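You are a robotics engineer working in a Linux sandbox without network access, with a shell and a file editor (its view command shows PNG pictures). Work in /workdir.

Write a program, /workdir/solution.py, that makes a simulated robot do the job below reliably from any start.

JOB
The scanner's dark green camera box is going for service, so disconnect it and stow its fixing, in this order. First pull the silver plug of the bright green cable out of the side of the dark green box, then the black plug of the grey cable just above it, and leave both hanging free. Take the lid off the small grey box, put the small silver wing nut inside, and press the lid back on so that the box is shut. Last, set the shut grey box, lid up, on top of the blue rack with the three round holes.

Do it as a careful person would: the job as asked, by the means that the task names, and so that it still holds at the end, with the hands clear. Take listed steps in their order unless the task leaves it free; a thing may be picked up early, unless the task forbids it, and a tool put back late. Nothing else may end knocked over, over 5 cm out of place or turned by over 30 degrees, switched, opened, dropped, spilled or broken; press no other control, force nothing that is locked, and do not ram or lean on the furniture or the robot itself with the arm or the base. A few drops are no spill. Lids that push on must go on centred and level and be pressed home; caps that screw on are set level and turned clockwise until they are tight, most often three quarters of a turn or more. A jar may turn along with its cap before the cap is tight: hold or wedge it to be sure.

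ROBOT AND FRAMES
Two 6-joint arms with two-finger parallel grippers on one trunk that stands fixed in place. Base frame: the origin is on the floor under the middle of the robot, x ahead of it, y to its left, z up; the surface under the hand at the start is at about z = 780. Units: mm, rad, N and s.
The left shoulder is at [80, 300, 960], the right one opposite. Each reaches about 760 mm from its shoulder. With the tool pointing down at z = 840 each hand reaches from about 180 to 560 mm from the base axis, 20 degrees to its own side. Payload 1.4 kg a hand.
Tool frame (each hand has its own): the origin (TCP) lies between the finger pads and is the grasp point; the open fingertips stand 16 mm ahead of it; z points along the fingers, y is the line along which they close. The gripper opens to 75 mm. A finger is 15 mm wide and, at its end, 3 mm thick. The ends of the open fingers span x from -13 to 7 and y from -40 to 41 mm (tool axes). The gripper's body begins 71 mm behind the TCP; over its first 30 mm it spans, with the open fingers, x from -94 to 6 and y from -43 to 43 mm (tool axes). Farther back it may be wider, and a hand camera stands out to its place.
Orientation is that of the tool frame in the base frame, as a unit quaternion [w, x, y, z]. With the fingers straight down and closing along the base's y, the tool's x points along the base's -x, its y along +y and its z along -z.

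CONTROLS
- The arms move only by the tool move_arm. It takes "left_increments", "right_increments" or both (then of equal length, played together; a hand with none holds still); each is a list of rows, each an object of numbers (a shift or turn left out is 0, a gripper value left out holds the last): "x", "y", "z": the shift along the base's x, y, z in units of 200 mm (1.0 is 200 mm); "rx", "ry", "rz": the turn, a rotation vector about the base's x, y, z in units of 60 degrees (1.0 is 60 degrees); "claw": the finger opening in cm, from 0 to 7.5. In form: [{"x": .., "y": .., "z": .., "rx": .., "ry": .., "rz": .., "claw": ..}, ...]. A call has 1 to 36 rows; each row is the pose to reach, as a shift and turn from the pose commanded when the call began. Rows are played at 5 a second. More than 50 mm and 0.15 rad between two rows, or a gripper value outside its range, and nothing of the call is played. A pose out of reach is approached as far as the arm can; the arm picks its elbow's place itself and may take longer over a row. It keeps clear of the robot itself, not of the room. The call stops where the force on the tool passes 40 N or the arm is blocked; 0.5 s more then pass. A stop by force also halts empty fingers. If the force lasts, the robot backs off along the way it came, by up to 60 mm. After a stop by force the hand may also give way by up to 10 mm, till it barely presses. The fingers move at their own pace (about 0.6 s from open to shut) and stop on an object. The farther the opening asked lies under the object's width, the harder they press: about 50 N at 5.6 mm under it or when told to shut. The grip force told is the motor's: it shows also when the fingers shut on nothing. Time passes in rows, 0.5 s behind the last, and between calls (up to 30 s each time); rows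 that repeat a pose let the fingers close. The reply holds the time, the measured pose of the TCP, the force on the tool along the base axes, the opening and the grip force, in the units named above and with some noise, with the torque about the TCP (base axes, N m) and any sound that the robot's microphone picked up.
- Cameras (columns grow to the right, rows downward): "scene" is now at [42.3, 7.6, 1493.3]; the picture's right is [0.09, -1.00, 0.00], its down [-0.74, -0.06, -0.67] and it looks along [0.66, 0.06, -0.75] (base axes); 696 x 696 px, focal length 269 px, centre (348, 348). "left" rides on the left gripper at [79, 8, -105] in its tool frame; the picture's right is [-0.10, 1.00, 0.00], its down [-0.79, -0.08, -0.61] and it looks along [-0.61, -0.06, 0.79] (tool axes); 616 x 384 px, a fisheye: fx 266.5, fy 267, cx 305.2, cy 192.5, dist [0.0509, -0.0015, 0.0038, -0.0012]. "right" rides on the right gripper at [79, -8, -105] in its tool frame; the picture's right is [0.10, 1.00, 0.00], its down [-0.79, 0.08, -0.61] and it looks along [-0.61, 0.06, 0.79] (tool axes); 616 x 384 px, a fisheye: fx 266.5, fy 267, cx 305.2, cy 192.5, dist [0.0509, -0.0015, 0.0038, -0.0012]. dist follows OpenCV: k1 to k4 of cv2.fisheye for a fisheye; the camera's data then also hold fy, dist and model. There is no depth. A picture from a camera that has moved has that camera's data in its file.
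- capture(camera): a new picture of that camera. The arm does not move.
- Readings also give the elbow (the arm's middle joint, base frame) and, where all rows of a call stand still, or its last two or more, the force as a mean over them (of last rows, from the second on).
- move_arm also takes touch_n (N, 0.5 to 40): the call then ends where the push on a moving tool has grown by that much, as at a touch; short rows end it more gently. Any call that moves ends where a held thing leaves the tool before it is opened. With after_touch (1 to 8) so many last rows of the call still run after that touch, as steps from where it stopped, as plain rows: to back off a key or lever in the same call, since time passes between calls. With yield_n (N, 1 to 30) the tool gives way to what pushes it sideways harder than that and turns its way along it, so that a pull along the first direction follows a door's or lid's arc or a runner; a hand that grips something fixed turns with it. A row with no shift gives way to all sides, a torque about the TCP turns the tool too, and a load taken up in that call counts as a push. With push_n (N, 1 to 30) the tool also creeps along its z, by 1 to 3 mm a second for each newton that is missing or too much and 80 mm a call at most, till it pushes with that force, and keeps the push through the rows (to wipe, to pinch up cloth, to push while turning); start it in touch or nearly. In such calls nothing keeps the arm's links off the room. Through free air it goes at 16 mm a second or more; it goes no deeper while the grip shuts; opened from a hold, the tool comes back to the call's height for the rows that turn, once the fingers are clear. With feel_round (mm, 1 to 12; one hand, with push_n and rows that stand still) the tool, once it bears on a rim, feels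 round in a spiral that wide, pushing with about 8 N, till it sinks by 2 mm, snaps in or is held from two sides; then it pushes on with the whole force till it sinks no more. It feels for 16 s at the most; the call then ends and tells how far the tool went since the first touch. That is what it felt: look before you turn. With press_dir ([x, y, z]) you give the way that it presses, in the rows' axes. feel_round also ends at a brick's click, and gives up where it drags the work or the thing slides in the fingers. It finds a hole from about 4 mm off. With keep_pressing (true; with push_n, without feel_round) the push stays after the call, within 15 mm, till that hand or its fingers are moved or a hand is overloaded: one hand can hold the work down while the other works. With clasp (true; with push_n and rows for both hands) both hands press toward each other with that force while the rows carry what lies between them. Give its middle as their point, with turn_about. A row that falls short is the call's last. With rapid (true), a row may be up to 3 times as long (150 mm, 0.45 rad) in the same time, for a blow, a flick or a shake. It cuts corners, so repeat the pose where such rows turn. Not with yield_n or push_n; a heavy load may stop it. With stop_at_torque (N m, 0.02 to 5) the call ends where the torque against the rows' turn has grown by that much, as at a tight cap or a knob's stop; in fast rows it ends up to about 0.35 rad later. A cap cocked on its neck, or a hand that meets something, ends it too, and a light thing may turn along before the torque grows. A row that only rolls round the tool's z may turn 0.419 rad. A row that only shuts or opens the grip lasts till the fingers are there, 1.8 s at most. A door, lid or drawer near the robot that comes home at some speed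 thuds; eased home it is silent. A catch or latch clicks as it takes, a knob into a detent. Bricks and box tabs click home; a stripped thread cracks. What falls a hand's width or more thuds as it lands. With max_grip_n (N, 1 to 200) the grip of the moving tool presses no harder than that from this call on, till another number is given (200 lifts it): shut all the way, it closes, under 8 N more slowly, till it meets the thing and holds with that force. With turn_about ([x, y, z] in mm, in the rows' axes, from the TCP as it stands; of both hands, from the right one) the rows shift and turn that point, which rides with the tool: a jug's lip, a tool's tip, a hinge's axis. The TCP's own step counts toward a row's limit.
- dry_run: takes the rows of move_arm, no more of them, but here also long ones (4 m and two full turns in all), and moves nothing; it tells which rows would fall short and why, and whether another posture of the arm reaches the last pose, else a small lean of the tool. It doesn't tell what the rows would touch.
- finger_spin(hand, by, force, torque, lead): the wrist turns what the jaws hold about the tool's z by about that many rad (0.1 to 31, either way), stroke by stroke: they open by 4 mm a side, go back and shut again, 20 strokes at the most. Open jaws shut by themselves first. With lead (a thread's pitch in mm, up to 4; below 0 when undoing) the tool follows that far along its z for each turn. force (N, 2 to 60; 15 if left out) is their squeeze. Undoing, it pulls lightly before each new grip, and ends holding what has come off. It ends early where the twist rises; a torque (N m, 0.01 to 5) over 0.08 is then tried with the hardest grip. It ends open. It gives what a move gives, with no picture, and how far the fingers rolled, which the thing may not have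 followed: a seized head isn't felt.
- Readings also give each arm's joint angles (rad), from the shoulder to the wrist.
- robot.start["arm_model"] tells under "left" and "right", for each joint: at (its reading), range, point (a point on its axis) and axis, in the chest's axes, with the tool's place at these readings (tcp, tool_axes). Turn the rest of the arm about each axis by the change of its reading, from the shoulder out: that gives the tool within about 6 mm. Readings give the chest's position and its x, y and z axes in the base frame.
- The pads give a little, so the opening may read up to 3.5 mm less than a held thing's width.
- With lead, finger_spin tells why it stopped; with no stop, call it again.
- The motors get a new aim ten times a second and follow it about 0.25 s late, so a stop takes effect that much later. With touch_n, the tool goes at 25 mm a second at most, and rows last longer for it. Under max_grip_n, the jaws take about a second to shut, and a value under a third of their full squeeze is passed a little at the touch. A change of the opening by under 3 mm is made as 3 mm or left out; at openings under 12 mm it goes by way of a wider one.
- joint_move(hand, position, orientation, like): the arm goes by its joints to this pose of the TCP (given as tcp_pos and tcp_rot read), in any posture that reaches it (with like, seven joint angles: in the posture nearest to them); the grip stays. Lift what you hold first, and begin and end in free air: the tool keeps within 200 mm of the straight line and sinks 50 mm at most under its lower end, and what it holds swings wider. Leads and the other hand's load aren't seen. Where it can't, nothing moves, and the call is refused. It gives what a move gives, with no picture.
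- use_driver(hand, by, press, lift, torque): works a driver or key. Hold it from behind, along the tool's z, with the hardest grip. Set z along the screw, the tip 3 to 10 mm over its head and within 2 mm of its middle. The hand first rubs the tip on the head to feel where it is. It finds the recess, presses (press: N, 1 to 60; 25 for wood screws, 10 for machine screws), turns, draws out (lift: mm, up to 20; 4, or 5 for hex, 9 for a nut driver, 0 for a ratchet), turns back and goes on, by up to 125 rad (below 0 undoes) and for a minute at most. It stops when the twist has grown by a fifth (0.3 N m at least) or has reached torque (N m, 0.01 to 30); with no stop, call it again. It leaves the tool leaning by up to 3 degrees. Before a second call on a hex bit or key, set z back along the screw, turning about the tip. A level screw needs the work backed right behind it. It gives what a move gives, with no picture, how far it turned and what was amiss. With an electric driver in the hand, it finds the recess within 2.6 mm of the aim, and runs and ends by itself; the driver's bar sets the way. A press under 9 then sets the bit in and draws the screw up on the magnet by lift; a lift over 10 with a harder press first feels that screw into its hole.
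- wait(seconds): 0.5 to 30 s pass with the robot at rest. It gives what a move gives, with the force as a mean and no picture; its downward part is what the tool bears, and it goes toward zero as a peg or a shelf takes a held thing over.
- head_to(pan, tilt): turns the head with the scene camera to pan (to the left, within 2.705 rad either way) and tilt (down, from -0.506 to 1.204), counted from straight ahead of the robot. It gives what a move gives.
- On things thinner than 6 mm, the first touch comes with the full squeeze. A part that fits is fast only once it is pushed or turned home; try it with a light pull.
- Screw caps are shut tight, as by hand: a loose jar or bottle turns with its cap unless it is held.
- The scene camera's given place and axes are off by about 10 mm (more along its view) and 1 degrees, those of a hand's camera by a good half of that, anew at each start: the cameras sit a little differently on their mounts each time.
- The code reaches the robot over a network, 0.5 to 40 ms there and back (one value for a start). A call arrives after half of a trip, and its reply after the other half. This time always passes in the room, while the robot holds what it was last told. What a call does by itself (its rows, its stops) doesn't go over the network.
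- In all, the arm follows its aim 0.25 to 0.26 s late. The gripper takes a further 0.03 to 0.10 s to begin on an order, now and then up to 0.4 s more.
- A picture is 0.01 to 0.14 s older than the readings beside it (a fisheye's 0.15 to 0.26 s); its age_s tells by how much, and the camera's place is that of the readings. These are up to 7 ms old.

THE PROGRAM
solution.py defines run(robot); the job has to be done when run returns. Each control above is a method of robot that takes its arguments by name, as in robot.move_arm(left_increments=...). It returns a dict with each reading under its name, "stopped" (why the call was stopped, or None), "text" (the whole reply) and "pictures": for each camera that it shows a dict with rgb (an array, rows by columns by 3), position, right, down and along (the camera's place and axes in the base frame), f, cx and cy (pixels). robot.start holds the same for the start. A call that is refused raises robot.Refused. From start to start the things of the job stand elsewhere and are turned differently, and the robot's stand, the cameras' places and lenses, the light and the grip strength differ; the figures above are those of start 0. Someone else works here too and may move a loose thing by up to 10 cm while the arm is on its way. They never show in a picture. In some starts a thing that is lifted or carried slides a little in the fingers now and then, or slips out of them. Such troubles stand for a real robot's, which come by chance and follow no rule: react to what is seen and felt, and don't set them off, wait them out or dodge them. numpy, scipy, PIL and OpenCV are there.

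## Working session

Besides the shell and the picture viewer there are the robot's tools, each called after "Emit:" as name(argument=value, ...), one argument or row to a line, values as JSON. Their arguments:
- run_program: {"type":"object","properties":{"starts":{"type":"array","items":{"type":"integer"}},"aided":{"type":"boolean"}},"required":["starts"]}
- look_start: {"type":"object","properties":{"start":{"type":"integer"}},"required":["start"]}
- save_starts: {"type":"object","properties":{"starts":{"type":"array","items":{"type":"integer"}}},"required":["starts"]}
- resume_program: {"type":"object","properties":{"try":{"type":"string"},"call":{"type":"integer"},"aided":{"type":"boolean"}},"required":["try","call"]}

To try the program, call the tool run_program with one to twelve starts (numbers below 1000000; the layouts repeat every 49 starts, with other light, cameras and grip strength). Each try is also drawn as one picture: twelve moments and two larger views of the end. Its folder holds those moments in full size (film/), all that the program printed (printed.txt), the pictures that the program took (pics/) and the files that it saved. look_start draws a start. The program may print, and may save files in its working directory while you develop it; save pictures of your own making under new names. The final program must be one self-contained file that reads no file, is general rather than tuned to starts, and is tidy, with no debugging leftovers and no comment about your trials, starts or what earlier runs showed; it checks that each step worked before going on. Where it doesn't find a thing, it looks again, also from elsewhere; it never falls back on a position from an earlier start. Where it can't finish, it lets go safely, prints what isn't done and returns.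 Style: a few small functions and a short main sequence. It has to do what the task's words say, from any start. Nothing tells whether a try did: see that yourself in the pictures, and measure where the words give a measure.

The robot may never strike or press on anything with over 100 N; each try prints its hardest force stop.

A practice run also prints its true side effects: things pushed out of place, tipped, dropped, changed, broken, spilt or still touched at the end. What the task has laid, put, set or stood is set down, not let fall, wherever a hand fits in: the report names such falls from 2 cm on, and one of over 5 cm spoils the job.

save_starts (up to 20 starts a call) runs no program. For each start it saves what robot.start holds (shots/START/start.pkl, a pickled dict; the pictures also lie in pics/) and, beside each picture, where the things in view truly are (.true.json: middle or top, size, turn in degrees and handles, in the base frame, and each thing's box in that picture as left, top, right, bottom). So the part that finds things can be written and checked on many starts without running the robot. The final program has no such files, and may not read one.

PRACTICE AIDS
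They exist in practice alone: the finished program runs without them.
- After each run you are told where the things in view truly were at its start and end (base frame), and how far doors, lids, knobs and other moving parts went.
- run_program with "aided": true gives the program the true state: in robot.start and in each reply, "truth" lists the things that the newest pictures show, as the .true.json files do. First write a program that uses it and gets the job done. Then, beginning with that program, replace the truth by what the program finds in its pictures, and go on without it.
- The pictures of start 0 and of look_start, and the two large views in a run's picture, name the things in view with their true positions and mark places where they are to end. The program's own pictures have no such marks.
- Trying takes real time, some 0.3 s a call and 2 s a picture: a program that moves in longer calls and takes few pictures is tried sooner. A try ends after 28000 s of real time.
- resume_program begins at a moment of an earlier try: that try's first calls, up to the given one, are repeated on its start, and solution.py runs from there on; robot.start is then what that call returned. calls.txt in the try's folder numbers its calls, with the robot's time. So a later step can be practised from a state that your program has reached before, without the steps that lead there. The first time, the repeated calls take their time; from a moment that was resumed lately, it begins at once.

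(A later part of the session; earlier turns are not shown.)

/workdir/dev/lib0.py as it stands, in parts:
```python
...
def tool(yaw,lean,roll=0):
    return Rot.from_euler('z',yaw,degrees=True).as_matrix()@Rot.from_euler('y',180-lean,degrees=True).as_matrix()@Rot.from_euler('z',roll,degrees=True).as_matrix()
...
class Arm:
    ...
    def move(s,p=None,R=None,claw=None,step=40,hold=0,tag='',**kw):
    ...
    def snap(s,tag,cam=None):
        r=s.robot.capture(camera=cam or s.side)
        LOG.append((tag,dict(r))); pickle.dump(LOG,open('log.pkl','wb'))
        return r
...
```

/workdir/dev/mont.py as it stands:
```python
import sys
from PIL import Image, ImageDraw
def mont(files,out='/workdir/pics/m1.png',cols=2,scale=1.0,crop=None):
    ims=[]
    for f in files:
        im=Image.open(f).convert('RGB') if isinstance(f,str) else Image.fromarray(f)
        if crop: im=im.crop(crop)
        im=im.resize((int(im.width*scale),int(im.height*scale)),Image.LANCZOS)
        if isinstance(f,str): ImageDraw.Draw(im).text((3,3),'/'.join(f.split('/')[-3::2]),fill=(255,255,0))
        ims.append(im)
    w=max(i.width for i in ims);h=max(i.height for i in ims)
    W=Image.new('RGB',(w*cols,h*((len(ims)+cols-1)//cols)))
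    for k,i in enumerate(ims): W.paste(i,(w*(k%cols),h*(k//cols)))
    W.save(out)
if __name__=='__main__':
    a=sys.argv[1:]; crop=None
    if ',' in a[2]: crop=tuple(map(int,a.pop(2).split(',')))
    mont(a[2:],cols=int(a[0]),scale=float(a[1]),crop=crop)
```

View /workdir/pics/m1.png

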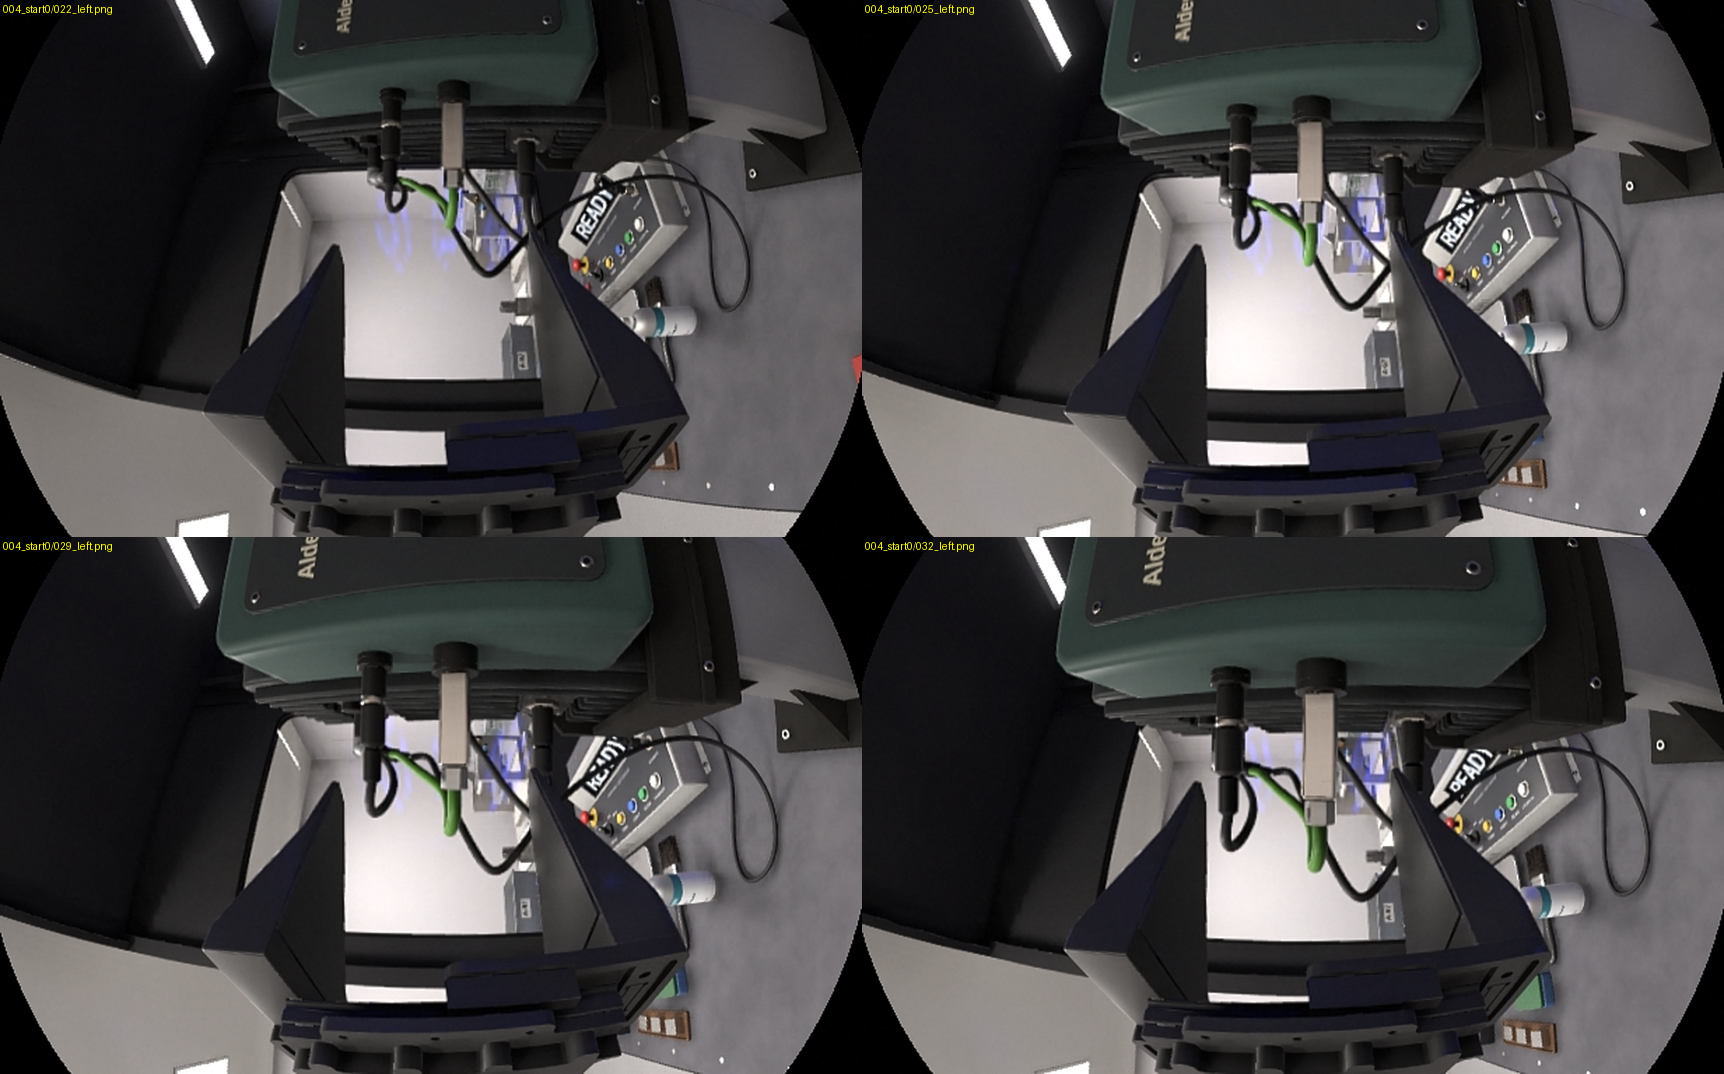

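```bash
cd /workdir; cat >> dev/lib0.py <<'E'
def show(r,*names):
    for t in r['truth']:
        if t['name'] in names: print('    ',t['name'],t['centre'],t.get('yaw'),t.get('tilt'))
E
cat > dev/e3.py <<'E'
def run(robot):
    A=Arm(robot,'right'); L=Arm(robot,'left')
    A.move([390,-20,900],tool(45,0)); 
    c=np.array([390,-20,855.])
    R=tool(-45,65)
    L.move(L.cp+[0,0,30]); L.move([310,200,920],tool(-30,30)); 
    L.move(c+np.array([-.707,.707,0])*75+[0,0,60],R)
    r=L.snap('side'); show(r,'parts box','parts box lid'); A.snap('a'); 
    robot.head_to(pan=0,tilt=1.1); A.snap('s','scene')
    A.move([390,-20,930],tool(45,0)); 
    A.move([450,-80,930],tool(45,10)); 
    r=L.snap('side'); show(r,'parts box','parts box lid'); A.snap('a'); 
    A.move([450,-80,930],tool(45,10,60)); 
    r=L.snap('side'); show(r,'parts box','parts box lid'); A.snap('a'); 
E
cat dev/lib0.py dev/e3.py > solution.py; cat runs/004_start0/calls.txt | head -16
```

```text
1 0.8 s move_arm
2 2.1 s move_arm
3 4.1 s move_arm
4 4.1 s capture
5 5.5 s move_arm
6 5.5 s capture
7 6.7 s move_arm
8 7.8 s move_arm
9 8.9 s move_arm
10 10.1 s move_arm
11 11.2 s move_arm
12 12.4 s move_arm
13 12.4 s capture
14 12.5 s capture
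15 14.2 s move_arm
16 18.2 s move_arm
```

Emit:
resume_program(
  try="004_start0",
  call=14,
  aided=true,
)

```text
start 0: the program ran to its end; ended at 24 s after 15 calls; force stops 0; side effects: grey box/cap is still touched; picture: runs/005_start0/film.png
truly, at the start (base frame, mm): data plug middle [650.0, 276.0, 1226.0], turned -120.0 degrees; trigger plug middle [659.0, 281.0, 1268.0], turned -120.0 degrees; parts box middle [460.0, -152.0, 802.0], turned -90.0 degrees; wing nut middle [542.0, -19.0, 790.0], turned 50.0 degrees; blue component rack middle [733.0, -178.0, 830.0], turned 160.0 degrees; parts box lid middle [460.0, 298.0, 835.0], turned -90.0 degrees; parts box middle [460.0, 298.0, 802.0], turned -90.0 degrees; parts box lid middle [460.0, -152.0, 835.0], turned -90.0 degrees; black scanner lead middle [762.0, 497.0, 937.0]; black link cable middle [707.0, 439.0, 1161.0]; green data cable middle [654.0, 341.0, 1241.0]; camera box data socket middle [679.0, 259.0, 1226.0], slid to -0.0 (shut 0.0, open 0.0)
truly, at the end (base frame, mm): data plug middle [650.0, 276.0, 1226.0], turned -120.0 degrees; trigger plug middle [659.0, 281.0, 1268.0], turned -120.0 degrees; parts box middle [454.0, -81.0, 874.0], turned -104.0 degrees; wing nut middle [542.0, -19.0, 790.0], turned 50.0 degrees; blue component rack middle [733.0, -178.0, 830.0], turned 160.0 degrees; parts box lid middle [450.0, -84.0, 906.0], turned -104.0 degrees; parts box lid middle [460.0, 298.0, 835.0], turned -90.0 degrees; parts box middle [460.0, 298.0, 802.0], turned -90.0 degrees
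truly, parts that move: camera box data socket slides from 0 (shut) to 0 (open) mm: -0 at the start, -0 to -0 on the way, -0 at the end
 right t 14.4 cmd [390. -20. 900.] err [0.2 1.9 8. ] [ 0.8 -0.7 -0.7] F [-7.9 -7.4 -2.5] w 49.3 49.9 None [] []
 left t 15.2 cmd [396.4 297.4 915.8] err [-1.9  0.1 -4.8] [ 0.  1. -0.] F [ 0.5 -0.2 -2.2] w 75.0 0.0 None [] []
 left t 16.9 cmd [310. 200. 920.] err [2.2 0.2 0.3] [-0.   0.   0.6] F [2.7 0.3 1.8] w 75.0 0.0 None [] []
 left t 18.7 cmd [337.  33. 915.] err [1.2 0.4 4.2] [-0.5 -0.  -0. ] F [ 0.2 -0.8  3.7] w 75.0 0.2 None [] []
     parts box [394.0, -28.0, 857.0] -46.0 1
     parts box lid [395.0, -27.0, 890.0] -46.0 1
     parts box lid [460.0, 298.0, 835.0] -90.0 0
     parts box [460.0, 298.0, 802.0] -90.0 0
 right t 20.8 cmd [390. -20. 930.] err [9.1 9.4 5.7] [ 2.9 -3.1 -0.3] F [-12.1  -9.9  -5.6] w 49.3 49.8 None [] []
 right t 21.9 cmd [450. -80. 930.] err [-0.8  0.1 -0.5] [-0.6  0.2 -0.4] F [10.3  6.7  1.8] w 49.3 49.9 None [] []
     parts box [453.0, -84.0, 876.0] -45.0 7
     parts box lid [451.0, -87.0, 909.0] -45.0 7
     parts box lid [460.0, 298.0, 835.0] -90.0 0
     parts box [460.0, 298.0, 802.0] -90.0 0
 right t 24.4 cmd [450. -80. 930.] err [-1.1  0.4 -0.5] [-1.   0.6  0.2] F [8.  4.4 1.2] w 49.3 50.4 None [] []
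     parts box [454.0, -81.0, 874.0] -104.0 9
     parts box lid [450.0, -84.0, 906.0] -104.0 9
     parts box lid [460.0, 298.0, 835.0] -90.0 0
     parts box [460.0, 298.0, 802.0] -90.0 0
```

```bash
cd /workdir; ls runs/005_start0/pics/*.png; python3 dev/mont.py 2 1.4 $(ls runs/005_start0/pics/*_left.png | tail -3) $(ls runs/005_start0/pics/*_right.png | tail -2 | head -1)
```

```text
runs/005_start0/pics/017_scene.png
runs/005_start0/pics/023_left.png
runs/005_start0/pics/024_right.png
runs/005_start0/pics/026_scene.png
runs/005_start0/pics/029_left.png
runs/005_start0/pics/030_right.png
runs/005_start0/pics/032_left.png
runs/005_start0/pics/033_right.png
```

View /workdir/pics/m1.png

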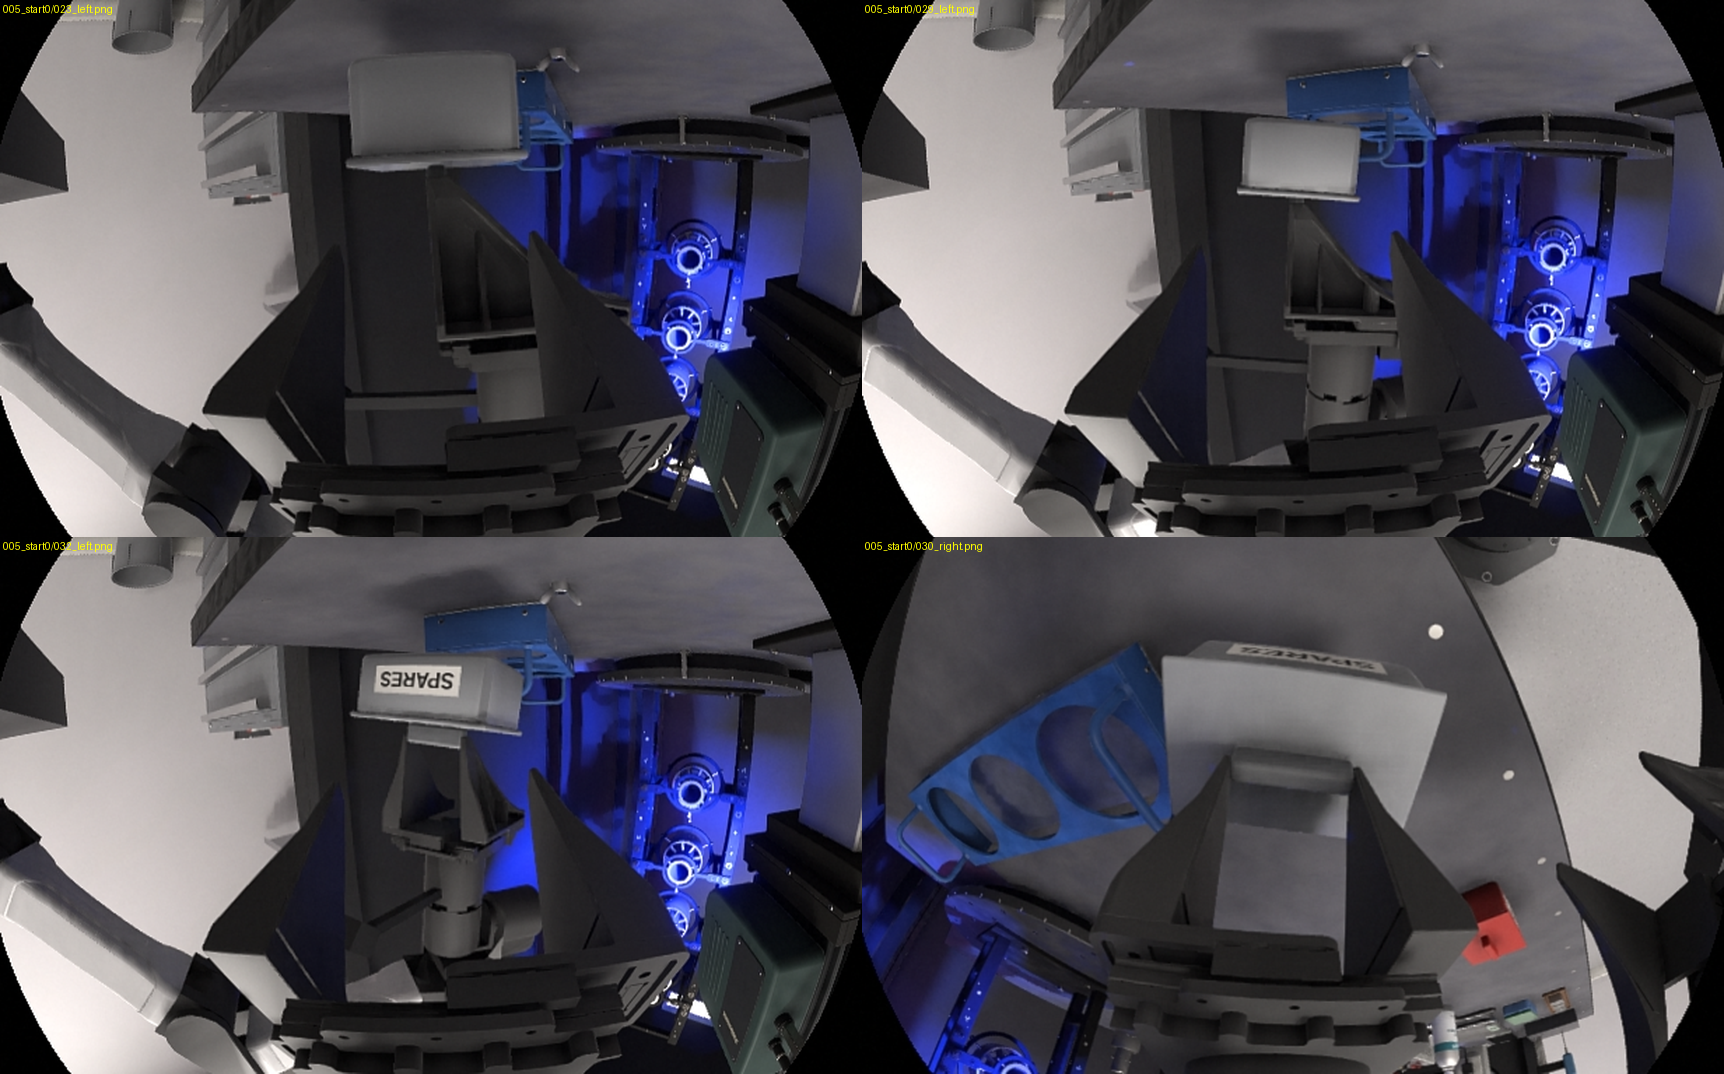

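```bash
cd /workdir; python3 - <<'E'
import sys; sys.path.insert(0,'dev')
from mont import mont
import numpy as np, pickle
from PIL import Image
ims=[]
for i,c in ((13,'left'),(29,'right'),(1,'left'),(2,'right')):
    s=pickle.load(open(f'shots/{i}/start.pkl','rb')); p=s['pictures'][c]
    print({k:p[k] for k in ('f','fy','cx','cy','dist')})
    ims.append((255*(p['rgb']/255.)**0.6).astype(np.uint8))
mont(ims,cols=2,scale=2.4,crop=(120,135,500,320))
E
```

```text
{'f': 266.5, 'fy': 267.0, 'cx': 305.2, 'cy': 192.5, 'dist': array([ 0.0509, -0.0015,  0.0038, -0.0012])}
{'f': 266.5, 'fy': 267.0, 'cx': 305.2, 'cy': 192.5, 'dist': array([ 0.0509, -0.0015,  0.0038, -0.0012])}
{'f': 266.5, 'fy': 267.0, 'cx': 305.2, 'cy': 192.5, 'dist': array([ 0.0509, -0.0015,  0.0038, -0.0012])}
{'f': 266.5, 'fy': 267.0, 'cx': 305.2, 'cy': 192.5, 'dist': array([ 0.0509, -0.0015,  0.0038, -0.0012])}
```

View /workdir/pics/m1.png

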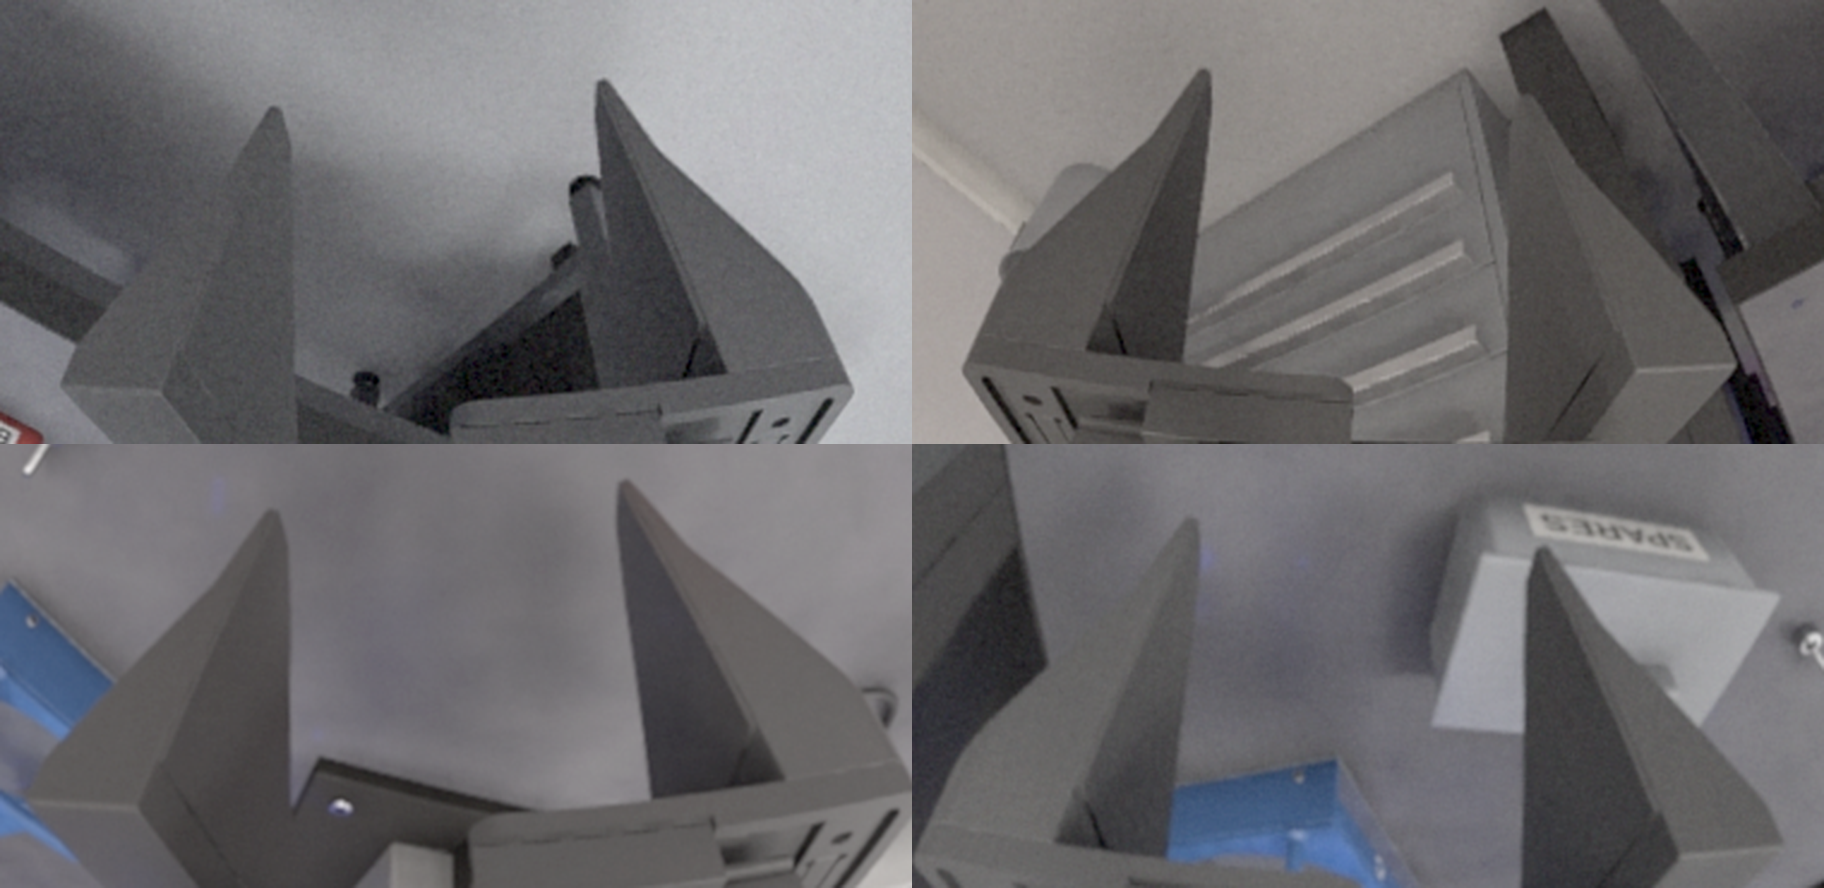

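```bash
cd /workdir; cat > dev/vis.py <<'E'
import numpy as np, cv2, pickle
from scipy.spatial.transform import Rotation as Rot
from scipy.optimize import least_squares
from scipy.ndimage import map_coordinates

def frame(p=(0,0,0), R=None):
    T=np.eye(4); T[:3,3]=p
    if R is not None: T[:3,:3]=R
    return T
def turn(v): return cv2.Rodrigues(np.radians(np.asarray(v,float)))[0]
def nudge(x): return frame(x[:3],turn(x[3:6]))
def apply(T,P): return np.asarray(P,float)@T[:3,:3].T+T[:3,3]
inv=np.linalg.inv
def unit(v): return v/np.linalg.norm(v,axis=-1,keepdims=True)
def toolpose(r,side):
    q=r[side+'_tcp_rot']; return frame(r[side+'_tcp_pos'],Rot.from_quat(np.r_[q[1:],q[0]]).as_matrix())
class View:
    def __init__(s,pic,mount=np.eye(4)):
        s.rgb=np.asarray(pic['rgb']).astype(np.float32)
        s.pose=frame(pic['position'],Rot.from_matrix(np.column_stack([pic['right'],pic['down'],pic['along']])).as_matrix())@mount
        s.f=np.array([pic['f'],pic.get('fy',pic['f'])]); s.c=np.array([pic['cx'],pic['cy']]); s.dist=pic.get('dist')
        s.grey=s.rgb.mean(2)
        s.tone=np.log(cv2.GaussianBlur(s.grey,(0,0),0.8)+12)
    def project(s,P):
        q=apply(inv(s.pose),P)
        if s.dist is None: return q[...,:2]/np.maximum(q[...,2:],1e-3)*s.f+s.c
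        r=np.hypot(q[...,0],q[...,1])+1e-9; a=np.arctan2(r,q[...,2])
        return q[...,:2]*(s.bend(a)/r)[...,None]*s.f+s.c
    def bend(s,a): return a*np.polyval(np.r_[s.dist[::-1],1],np.minimum(a,1.5)**2)
    def rays(s,uv):
        m=(np.asarray(uv,float)-s.c)/s.f
        r=np.linalg.norm(m,axis=-1,keepdims=True)+1e-9
        g=np.linspace(0,1.6,800)
        a=np.arctan(r) if s.dist is None else np.interp(r,s.bend(g),g)
        return np.concatenate([m/r*np.sin(a),np.cos(a)],-1)@s.pose[:3,:3].T
    def hit(s,uv,level,axis=2):
        d=s.rays(uv); o=s.pose[:3,3]
        return o+d*(level-o[axis])/d[...,axis:axis+1]
def sample(img,uv):
    return map_coordinates(img,[uv[...,1],uv[...,0]],order=1,mode='nearest')
def outline(pts,step,closed=False):
    pts=np.array(pts,float)
    if closed: pts=np.vstack([pts,pts[:1]])
    out=[]
    for a,b in zip(pts[:-1],pts[1:]):
        n=max(1,round(np.linalg.norm(b-a)/step)); P=a+np.outer((np.arange(n)+.5)/n,b-a)
        out.append(np.stack([P,P+0.1*unit(b-a)],1))
    return np.concatenate(out)
def drawn(view,E):
    uv=view.project(E); t=unit(uv[...,1,:]-uv[...,0,:])
    return uv[...,0,:],np.stack([t[...,1],-t[...,0]],-1)
def contrast(img,uv,n,w=1.0): return sample(img,uv+w*n)-sample(img,uv-w*n)
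def fit(view,E,T,sigma,spans=(6,3,2),img=None,signed=False,mask=None,least=0.02):
    img=view.tone if img is None else img; x=np.zeros(6); sigma=np.array(sigma,float)
    for span in spans:
        uv,n=drawn(view,apply(T@nudge(x),E))
        o=np.arange(-span,span+.01,.25)
        g=contrast(img,uv[:,None]+o[:,None]*n[:,None],n[:,None]); g=g if signed else np.abs(g)
        peak=np.zeros_like(g,bool); peak[:,1:-1]=(g[:,1:-1]>=g[:,2:])&(g[:,1:-1]>=g[:,:-2])
        k=np.argmax(g*peak*np.exp(-.5*(o/span)**2),1); st=(g*peak)[np.arange(len(k)),k]
        seen=np.ones(len(k),bool) if mask is None else sample(mask,uv)>.99
        w=np.clip(st/least/3,0,1)*(st>least)*seen; tgt=uv+o[k,None]*n
        miss=lambda x:((view.project(apply(T@nudge(x),E[:,0]))-tgt)*n).sum(1)
        c=span/5
        x=least_squares(lambda x:np.r_[w*c*np.sign(miss(x))*np.sqrt(np.log1p((miss(x)/c)**2)),x/sigma],x,x_scale=sigma,max_nfev=15).x
    good=(np.abs(miss(x))<1.0)&(w>0)
    return T@nudge(x),good.sum()/max(seen.sum(),1),dict(x=x,tgt=tgt,good=good,miss=miss(x),n=n,seen=seen)
def draw(view,Ps,scale=2,gamma=0.7,cols=((255,0,0),(0,255,0),(255,255,0),(0,255,255))):
    im=cv2.resize((255*(view.rgb/255)**gamma).astype(np.uint8),None,fx=scale,fy=scale,interpolation=cv2.INTER_CUBIC)
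    for P,c in zip(Ps,cols):
        for u in (view.project(P)+.5)*scale-.5:
            if np.abs(u).max()<1e4: cv2.circle(im,(int(round(u[0])),int(round(u[1]))),1,c,-1)
    return im
E
cat > dev/fing.py <<'E'
from vis import *
from mont import mont
def tv(i,c):
    s=pickle.load(open(f'/workdir/shots/{i}/start.pkl','rb')); v=View(s['pictures'][c]); v.pose=inv(toolpose(s,c))@v.pose; return v
for i in range(4): print(tv(i,'left').pose[:3].round(3).tolist())
v=tv(13,'left')
px=lambda L:np.array(L)/2.4+[119.7,134.7]
outer=v.hit(px([(263,122),(232,170),(215,192),(122,290),(78,348),(63,382)]),6.5,0); print(outer.round(1))
outer2=v.hit(px([(614,90),(650,140),(668,160),(785,265),(815,300),(850,382)]),6.5,0); print(outer2.round(1))
print(v.hit(px([(284,115),(291,150),(294,375)]),-37.5,1).round(1))
print(v.hit(px([(596,92),(596,120),(608,240)]),37.5,1).round(1))
print(v.hit(px([(275,107),(604,80)]),6.5,0).round(1))
E
cd dev; python3 fing.py
```

```text
[[-0.098, -0.786, -0.61, 79.99], [0.995, -0.079, -0.059, 7.829], [-0.002, -0.613, 0.79, -105.432]]
[[-0.098, -0.788, -0.608, 79.078], [0.995, -0.076, -0.062, 7.187], [0.002, -0.611, 0.792, -105.631]]
[[-0.098, -0.787, -0.61, 78.443], [0.995, -0.076, -0.062, 8.428], [0.003, -0.613, 0.79, -105.283]]
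[[-0.098, -0.786, -0.611, 78.62], [0.995, -0.078, -0.06, 7.639], [-0.001, -0.614, 0.79, -105.041]]
[[  6.5 -37.7  -1.8]
 [  6.5 -40.5 -16.7]
 [  6.5 -42.3 -22.8]
 [  6.5 -53.  -45.8]
 [  6.5 -56.7 -57.5]
 [  6.5 -56.9 -63.8]]
[[  6.5  34.1  -0.7]
 [  6.5  37.3 -17.4]
 [  6.5  39.  -23.3]
 [  6.5  50.7 -49.3]
 [  6.5  52.9 -56.3]
 [  6.5  52.6 -70.1]]
[[ -0.6 -37.5  10.4]
 [ -9.  -37.5   8.2]
 [-38.7 -37.5 -33.3]]
[[-15.9  37.5  31.6]
 [-23.7  37.5  29.9]
 [-45.   37.5   6.1]]
[[  6.5 -36.2   3.4]
 [  6.5  32.9   3.2]]
```

```bash
cd /workdir; python3 - <<'E'
import sys; sys.path.insert(0,'dev')
from mont import mont
import numpy as np, cv2
from PIL import Image
g=lambda f:(255*(np.array(Image.open(f).convert('RGB'))/255.)**0.55).astype(np.uint8)
a=Image.fromarray(g('runs/005_start0/pics/029_left.png')).crop((230,70,420,330)).resize((760,1040),Image.LANCZOS)
b=Image.fromarray(g('runs/005_start0/pics/026_scene.png')).crop((200,180,460,440)).resize((1040,1040),Image.LANCZOS)
W=Image.new('RGB',(1800,1040)); W.paste(a,(0,0)); W.paste(b,(760,0)); W.save('pics/m1.png')
E
```

```text
(no output)
```

View /workdir/pics/m1.png

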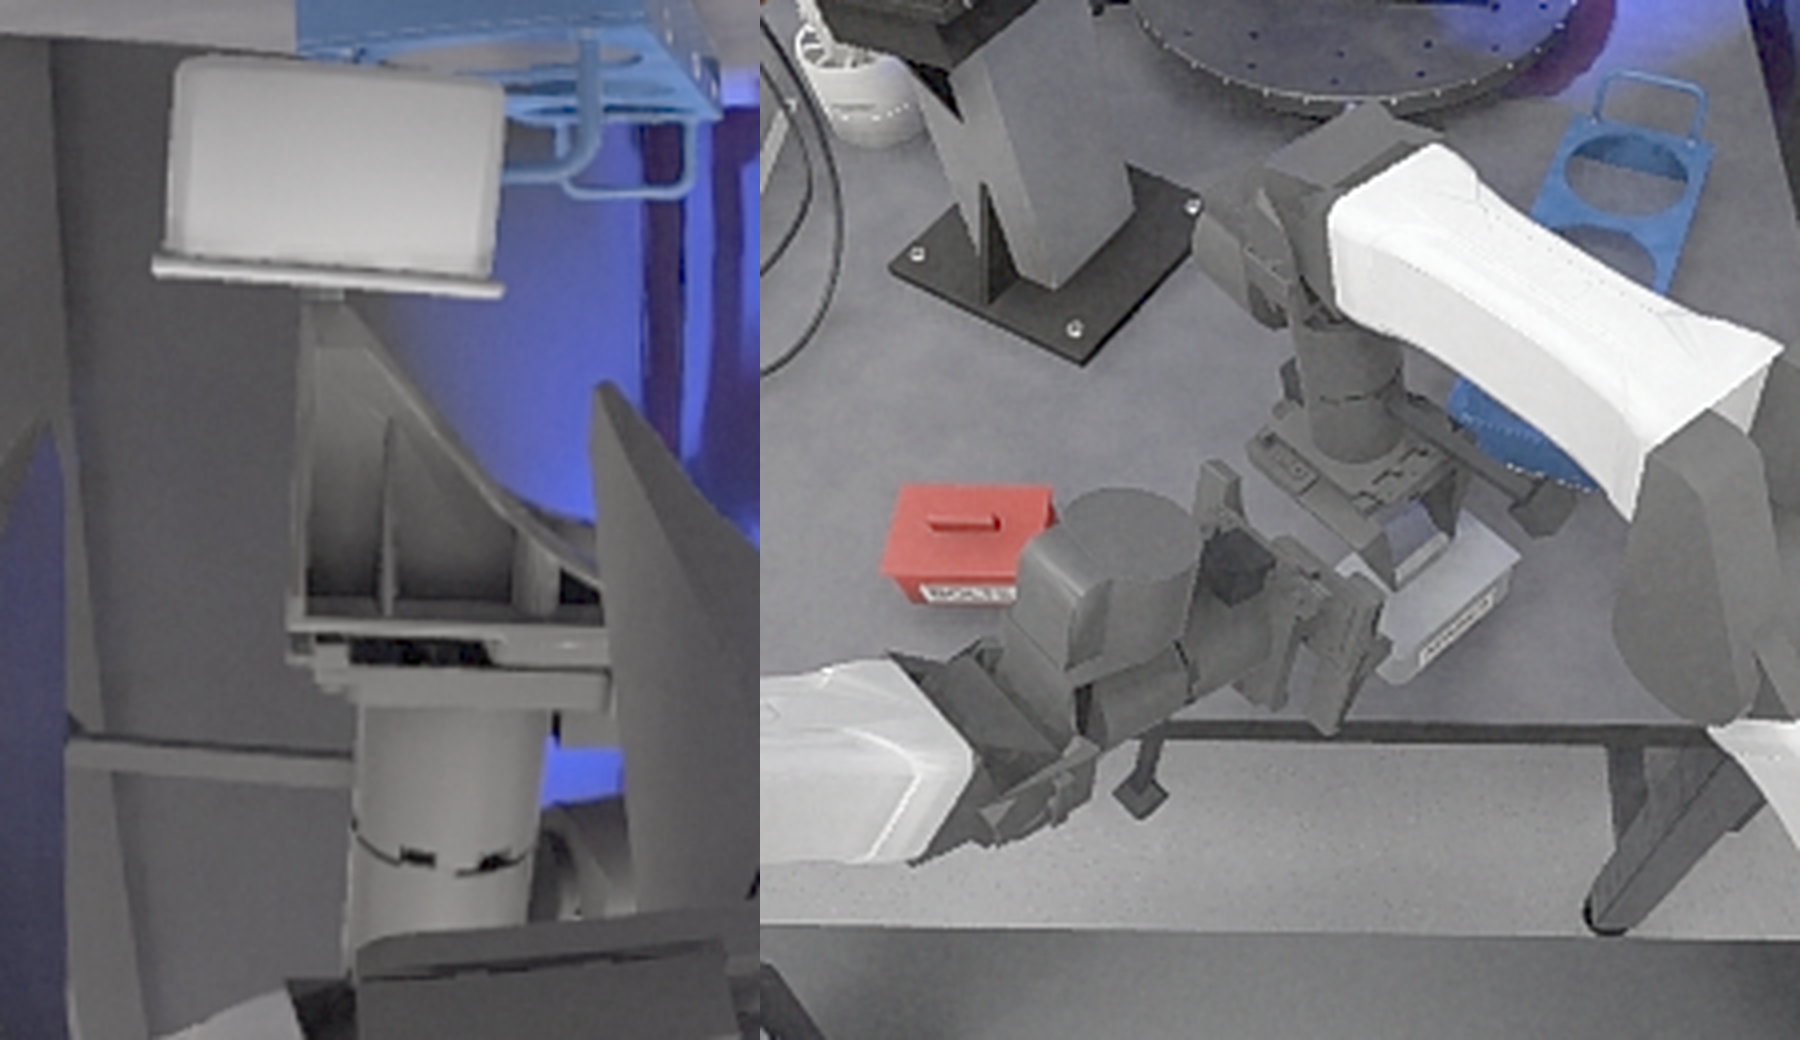

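```bash
cd /workdir/dev; cat > fing.py <<'E'
from vis import *
from mont import mont
import itertools,sys
def nominal(c):
    s=1 if c=='left' else -1
    return frame([79,8*s,-105.3],Rot.from_matrix(np.array([[-0.098*s,0.995,0],[-0.787,-0.078*s,-0.612],[-0.61,-0.06*s,0.79]]).T).as_matrix())
def tv(i,c):
    s=pickle.load(open(f'/workdir/shots/{i}/start.pkl','rb')); v=View(s['pictures'][c]); v.pose=nominal(c); return v
def edges(M,c):
    E=np.concatenate([outline(m,2.5) for m in M])
    if c=='right': E=E[:,::-1]*[1,-1,1]
    return E
def calib(v,E,sig=(4,4,4,.5,.5,.5)):
    G=np.array(list(itertools.product(np.arange(-9,9.1,1.5),repeat=3)))
    uv,n=drawn(v,E[None,::2]+G[:,None,None])
    sc=np.clip(contrast(v.tone,uv,n,2),0,.15).mean(1)
    return fit(v,E,frame(G[sc.argmax()]),sig,spans=(3,2),signed=True)
if __name__=='__main__':
    v=tv(13,'left')
    px=lambda L:np.array(L)/2.4+[119.7,134.7]
    tips=px([(275,107),(604,80)]); P=np.array([[5,-38.7,16],[5,38.7,16]])
    t=least_squares(lambda t:(v.project(P+t)-tips).ravel(),np.zeros(3)); print(t.x,t.fun); v.pose[:3,3]-=t.x
    a=np.vstack([v.hit(px([(64,380),(78,348),(122,290),(215,192),(232,170),(263,122),(271,108),(278,108)]),6,0),v.hit(px([(284,120),(291,150),(293,260),(294,370)]),-37.5,1)])
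    b=np.vstack([v.hit(px([(623,370),(609,245),(596,120),(597,88)]),37.5,1),v.hit(px([(601,81),(607,81),(616,93),(650,140),(668,160),(785,265),(815,300),(848,376)]),6,0)])
    M=[a,b]; print(a.round(1),b.round(1))
    V=[(tv(i,c),c) for i in range(35) for c in('left','right')]
    for it in range(3):
        res=[calib(v,edges(M,c)) for v,c in V]
        X=np.array([np.r_[T[:3,3],np.degrees(Rot.from_matrix(T[:3,:3]).as_rotvec())]*([1]*6 if c=='left' else [1,-1,1,-1,1,-1]) for (T,q,_),(v,c) in zip(res,V)])
        Q=np.array([r[1] for r in res]); ok=Q>.6
        print(np.sort(Q).round(2)); print('mean',X[ok].mean(0).round(2),'sd',X[ok].std(0).round(2), 'L',X[::2].mean(0).round(2))
        # refine vertices
        ns=[[max(1,round(np.linalg.norm(q-p)/2.5)) for p,q in zip(m[:-1],m[1:])] for m in M]
        def pts(M): return np.concatenate([p+np.outer((np.arange(n)+.5)/n,q-p) for m,N in zip(M,ns) for p,q,n in zip(m[:-1],m[1:],N)])
        def f(d):
            P=pts(np.array(M)+d.reshape(2,-1,3)); out=[d*0.7]
            for (T,q,I),(v,c) in zip(res,V):
                if q>.6: out.append((((v.project(apply(T,P*([1,1,1] if c=='left' else [1,-1,1])))-I['tgt'])*I['n']).sum(1))[np.abs(I['miss'])<1.6])
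            return np.concatenate(out)
        d=least_squares(f,np.zeros(72),loss='soft_l1',f_scale=.5); print('rms',np.sqrt((d.fun**2).mean()))
        M=list(apply(nudge(X[ok].mean(0)*[1,0,1,1,1,1]),np.array(M)+d.x.reshape(2,-1,3)))
    print(np.array(M).round(1).tolist()); np.save('fingers.npy',np.array(M))
    print(np.linalg.norm(X[:,:3],axis=1).round(1))
    w=np.argsort(Q)[[0,1,2,-1]]
    mont([draw(V[k][0],[apply(res[k][0],edges(M,V[k][1])[:,0])]) for k in w],crop=(200,240,1040,660))
E
time python3 fing.py
```

```text
[-6.91940019 -1.93165553  1.0434742 ] [ 0.00453327  0.04849744 -0.00338962 -0.04702459]
[[  6.  -60.9 -59.4]
 [  6.  -60.8 -52.8]
 [  6.  -56.6 -39.8]
 [  6.  -44.9 -14.4]
 [  6.  -42.9  -7.7]
 [  6.  -39.8   8.8]
 [  6.  -39.1  14.3]
 [  6.  -37.2  14. ]
 [  1.  -37.5  16.2]
 [ -7.2 -37.5  14.7]
 [-24.1 -37.5  -6.3]
 [-38.2 -37.5 -28.2]] [[-41.   37.5 -31.4]
 [-26.6  37.5  -6. ]
 [ -7.1  37.5  17. ]
 [  1.8  37.5  17.6]
 [  6.   37.6  14.1]
 [  6.   38.9  13.9]
 [  6.   39.9   8.9]
 [  6.   43.2  -8.3]
 [  6.   45.2 -14.9]
 [  6.   58.1 -43.6]
 [  6.   60.5 -51.4]
 [  6.   60.3 -65.7]]
[0.64 0.64 0.66 0.66 0.67 0.67 0.67 0.7  0.71 0.71 0.72 0.72 0.76 0.76
 0.76 0.77 0.78 0.78 0.78 0.79 0.8  0.8  0.8  0.8  0.8  0.8  0.8  0.8
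 0.8  0.8  0.81 0.82 0.82 0.82 0.82 0.83 0.83 0.83 0.84 0.84 0.84 0.84
 0.85 0.85 0.85 0.85 0.85 0.85 0.86 0.86 0.86 0.86 0.88 0.88 0.89 0.89
 0.89 0.9  0.9  0.9  0.91 0.91 0.91 0.91 0.91 0.93 0.93 0.93 0.94 0.94]
mean [ 1.65  0.86 -2.1  -0.14  0.3  -0.07] sd [5.   3.32 4.83 0.33 0.3  0.18] L [ 1.79  0.   -3.18 -0.34  0.53 -0.13]
rms 0.4265053877014723
[0.65 0.69 0.69 0.69 0.7  0.7  0.7  0.72 0.73 0.74 0.75 0.77 0.78 0.78
 0.79 0.79 0.8  0.81 0.81 0.82 0.82 0.83 0.83 0.84 0.84 0.85 0.85 0.85
 0.85 0.86 0.87 0.87 0.89 0.9  0.9  0.9  0.9  0.9  0.91 0.91 0.91 0.94
 0.94 0.94 0.94 0.95 0.95 0.95 0.95 0.95 0.96 0.96 0.96 0.96 0.97 0.97
 0.97 0.97 0.98 0.98 0.98 0.98 0.98 0.99 0.99 0.99 0.99 0.99 0.99 1.  ]
mean [-0.01  0.81 -0.01 -0.15  0.11 -0.06] sd [5.01 3.31 4.86 0.28 0.26 0.22] L [ 0.18 -0.01 -1.11 -0.26  0.2  -0.15]
rms 0.3505503729894459
[0.65 0.68 0.69 0.69 0.69 0.7  0.7  0.71 0.74 0.75 0.75 0.79 0.79 0.8
 0.8  0.8  0.8  0.81 0.82 0.82 0.83 0.84 0.84 0.84 0.84 0.84 0.84 0.84
 0.85 0.86 0.87 0.88 0.89 0.89 0.89 0.89 0.89 0.9  0.91 0.93 0.93 0.93
 0.94 0.94 0.95 0.95 0.95 0.95 0.96 0.96 0.96 0.96 0.97 0.97 0.97 0.98
 0.98 0.98 0.98 0.98 0.98 0.98 0.99 0.99 0.99 0.99 0.99 0.99 0.99 1.  ]
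mean [-0.01  0.8   0.01 -0.04  0.04 -0.01] sd [5.02 3.3  4.86 0.26 0.25 0.2 ] L [ 0.18  0.   -1.08 -0.07  0.07 -0.05]
rms 0.3372529611680666
[[[7.1, -61.7, -61.1], [7.8, -61.0, -55.2], [7.6, -55.9, -42.6], [7.6, -44.3, -15.0], [7.4, -43.6, -11.3], [7.5, -40.2, 6.9], [7.3, -39.2, 12.3], [7.7, -36.6, 11.9], [2.6, -37.1, 13.3], [-4.0, -36.9, 12.6], [-18.8, -37.2, -4.0], [-40.5, -38.7, -28.6]], [[-46.3, 39.3, -32.5], [-18.4, 37.3, -1.2], [-4.8, 37.2, 13.4], [4.7, 37.4, 15.0], [7.7, 37.9, 11.9], [7.5, 39.3, 11.9], [7.1, 40.5, 7.1], [6.4, 44.4, -11.9], [6.9, 45.0, -14.9], [7.0, 58.8, -48.1], [6.6, 60.1, -52.8], [6.8, 60.1, -68.3]]]
[ 4.9  8.   5.2 10.8  4.3  5.3  5.9  3.   8.1  9.4  3.8  5.   5.   8.6
  2.9  5.4  6.2  7.7  4.3  3.6  5.1  6.   3.8 11.   3.9  7.8  9.2  5.1
  6.   2.3 15.   6.8  1.8  8.4 13.4  6.3  7.9  5.7  4.6  3.9  5.2  8.1
  2.4  6.7  6.5 12.7  8.5 11.5  6.8 10.8 12.4  4.2 12.1  9.8  5.3  7.6
 11.  10.7  5.5 11.4  6.4  7.2 12.6  3.5  3.7 10.3  7.  14.9  3.7  6.4]
real	0m18.159s
user	0m20.766s
sys	0m0.799s
```

View /workdir/pics/m1.png

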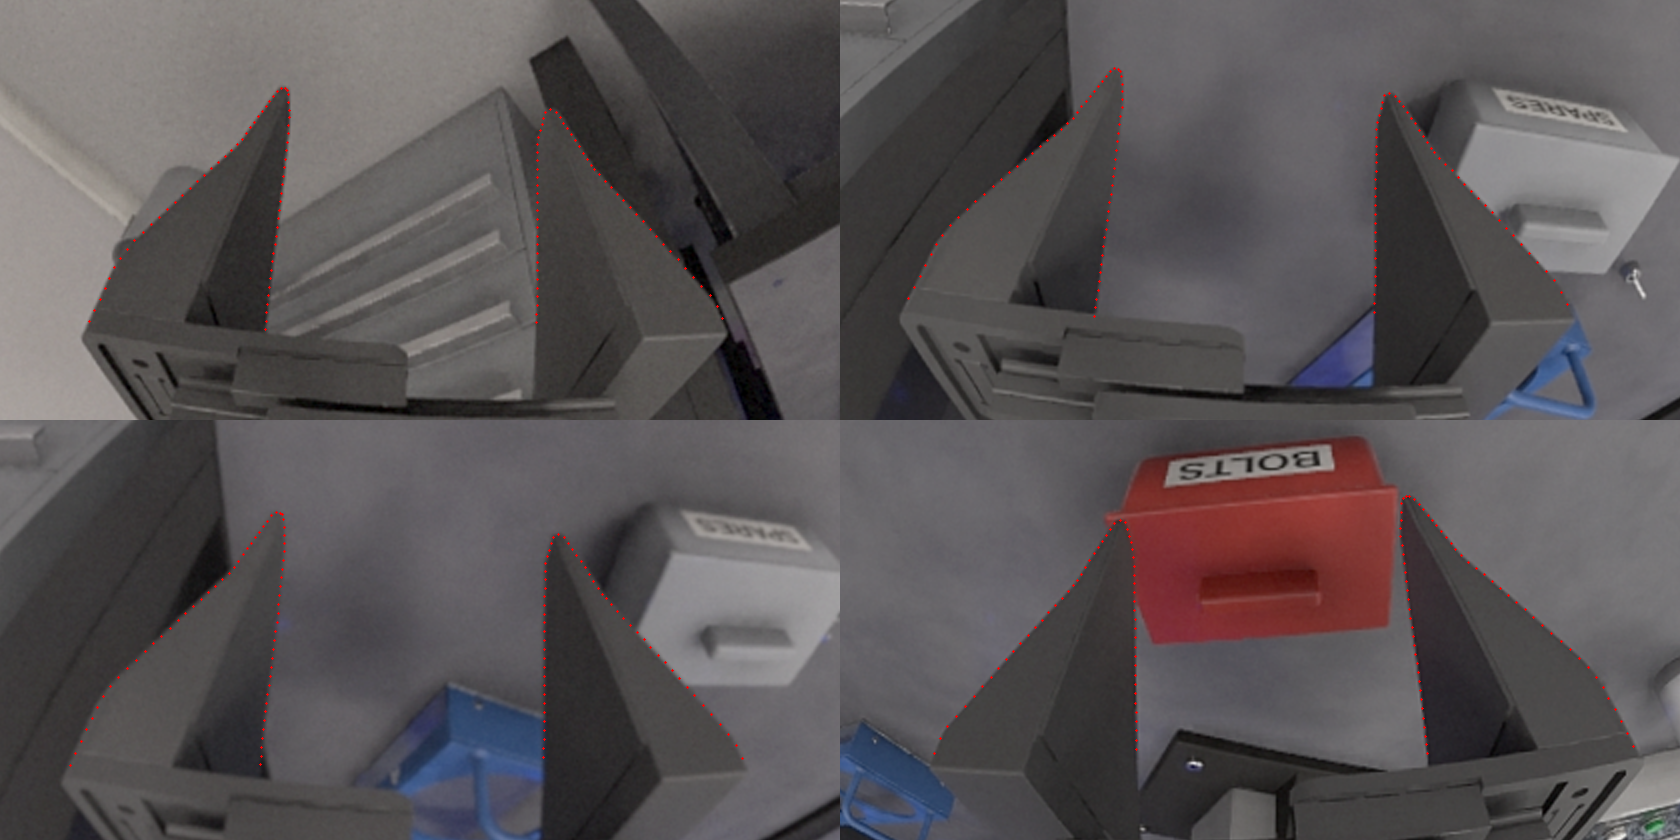

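```bash
cd /workdir/dev; sed -i 's|s.tone=np.log(cv2.GaussianBlur(s.grey,(0,0),0.8)+12)|s.tone=cv2.GaussianBlur(s.grey,(0,0),0.8)/(np.median(s.grey)+20)|' vis.py
python3 - <<'E'
from vis import *
from mont import mont
from PIL import Image
L=pickle.load(open('../runs/003_start0/log.pkl','rb')); L2=pickle.load(open('../runs/004_start0/log.pkl','rb'))
ims=[np.clip((l[1]['pictures']['right']['rgb'].astype(float)-40)*2.2,0,255).astype(np.uint8) for l in (L[1],L2[1])]
mont(ims,scale=3.6,crop=(200,55,450,230))
E
```

```text
(no output)
```

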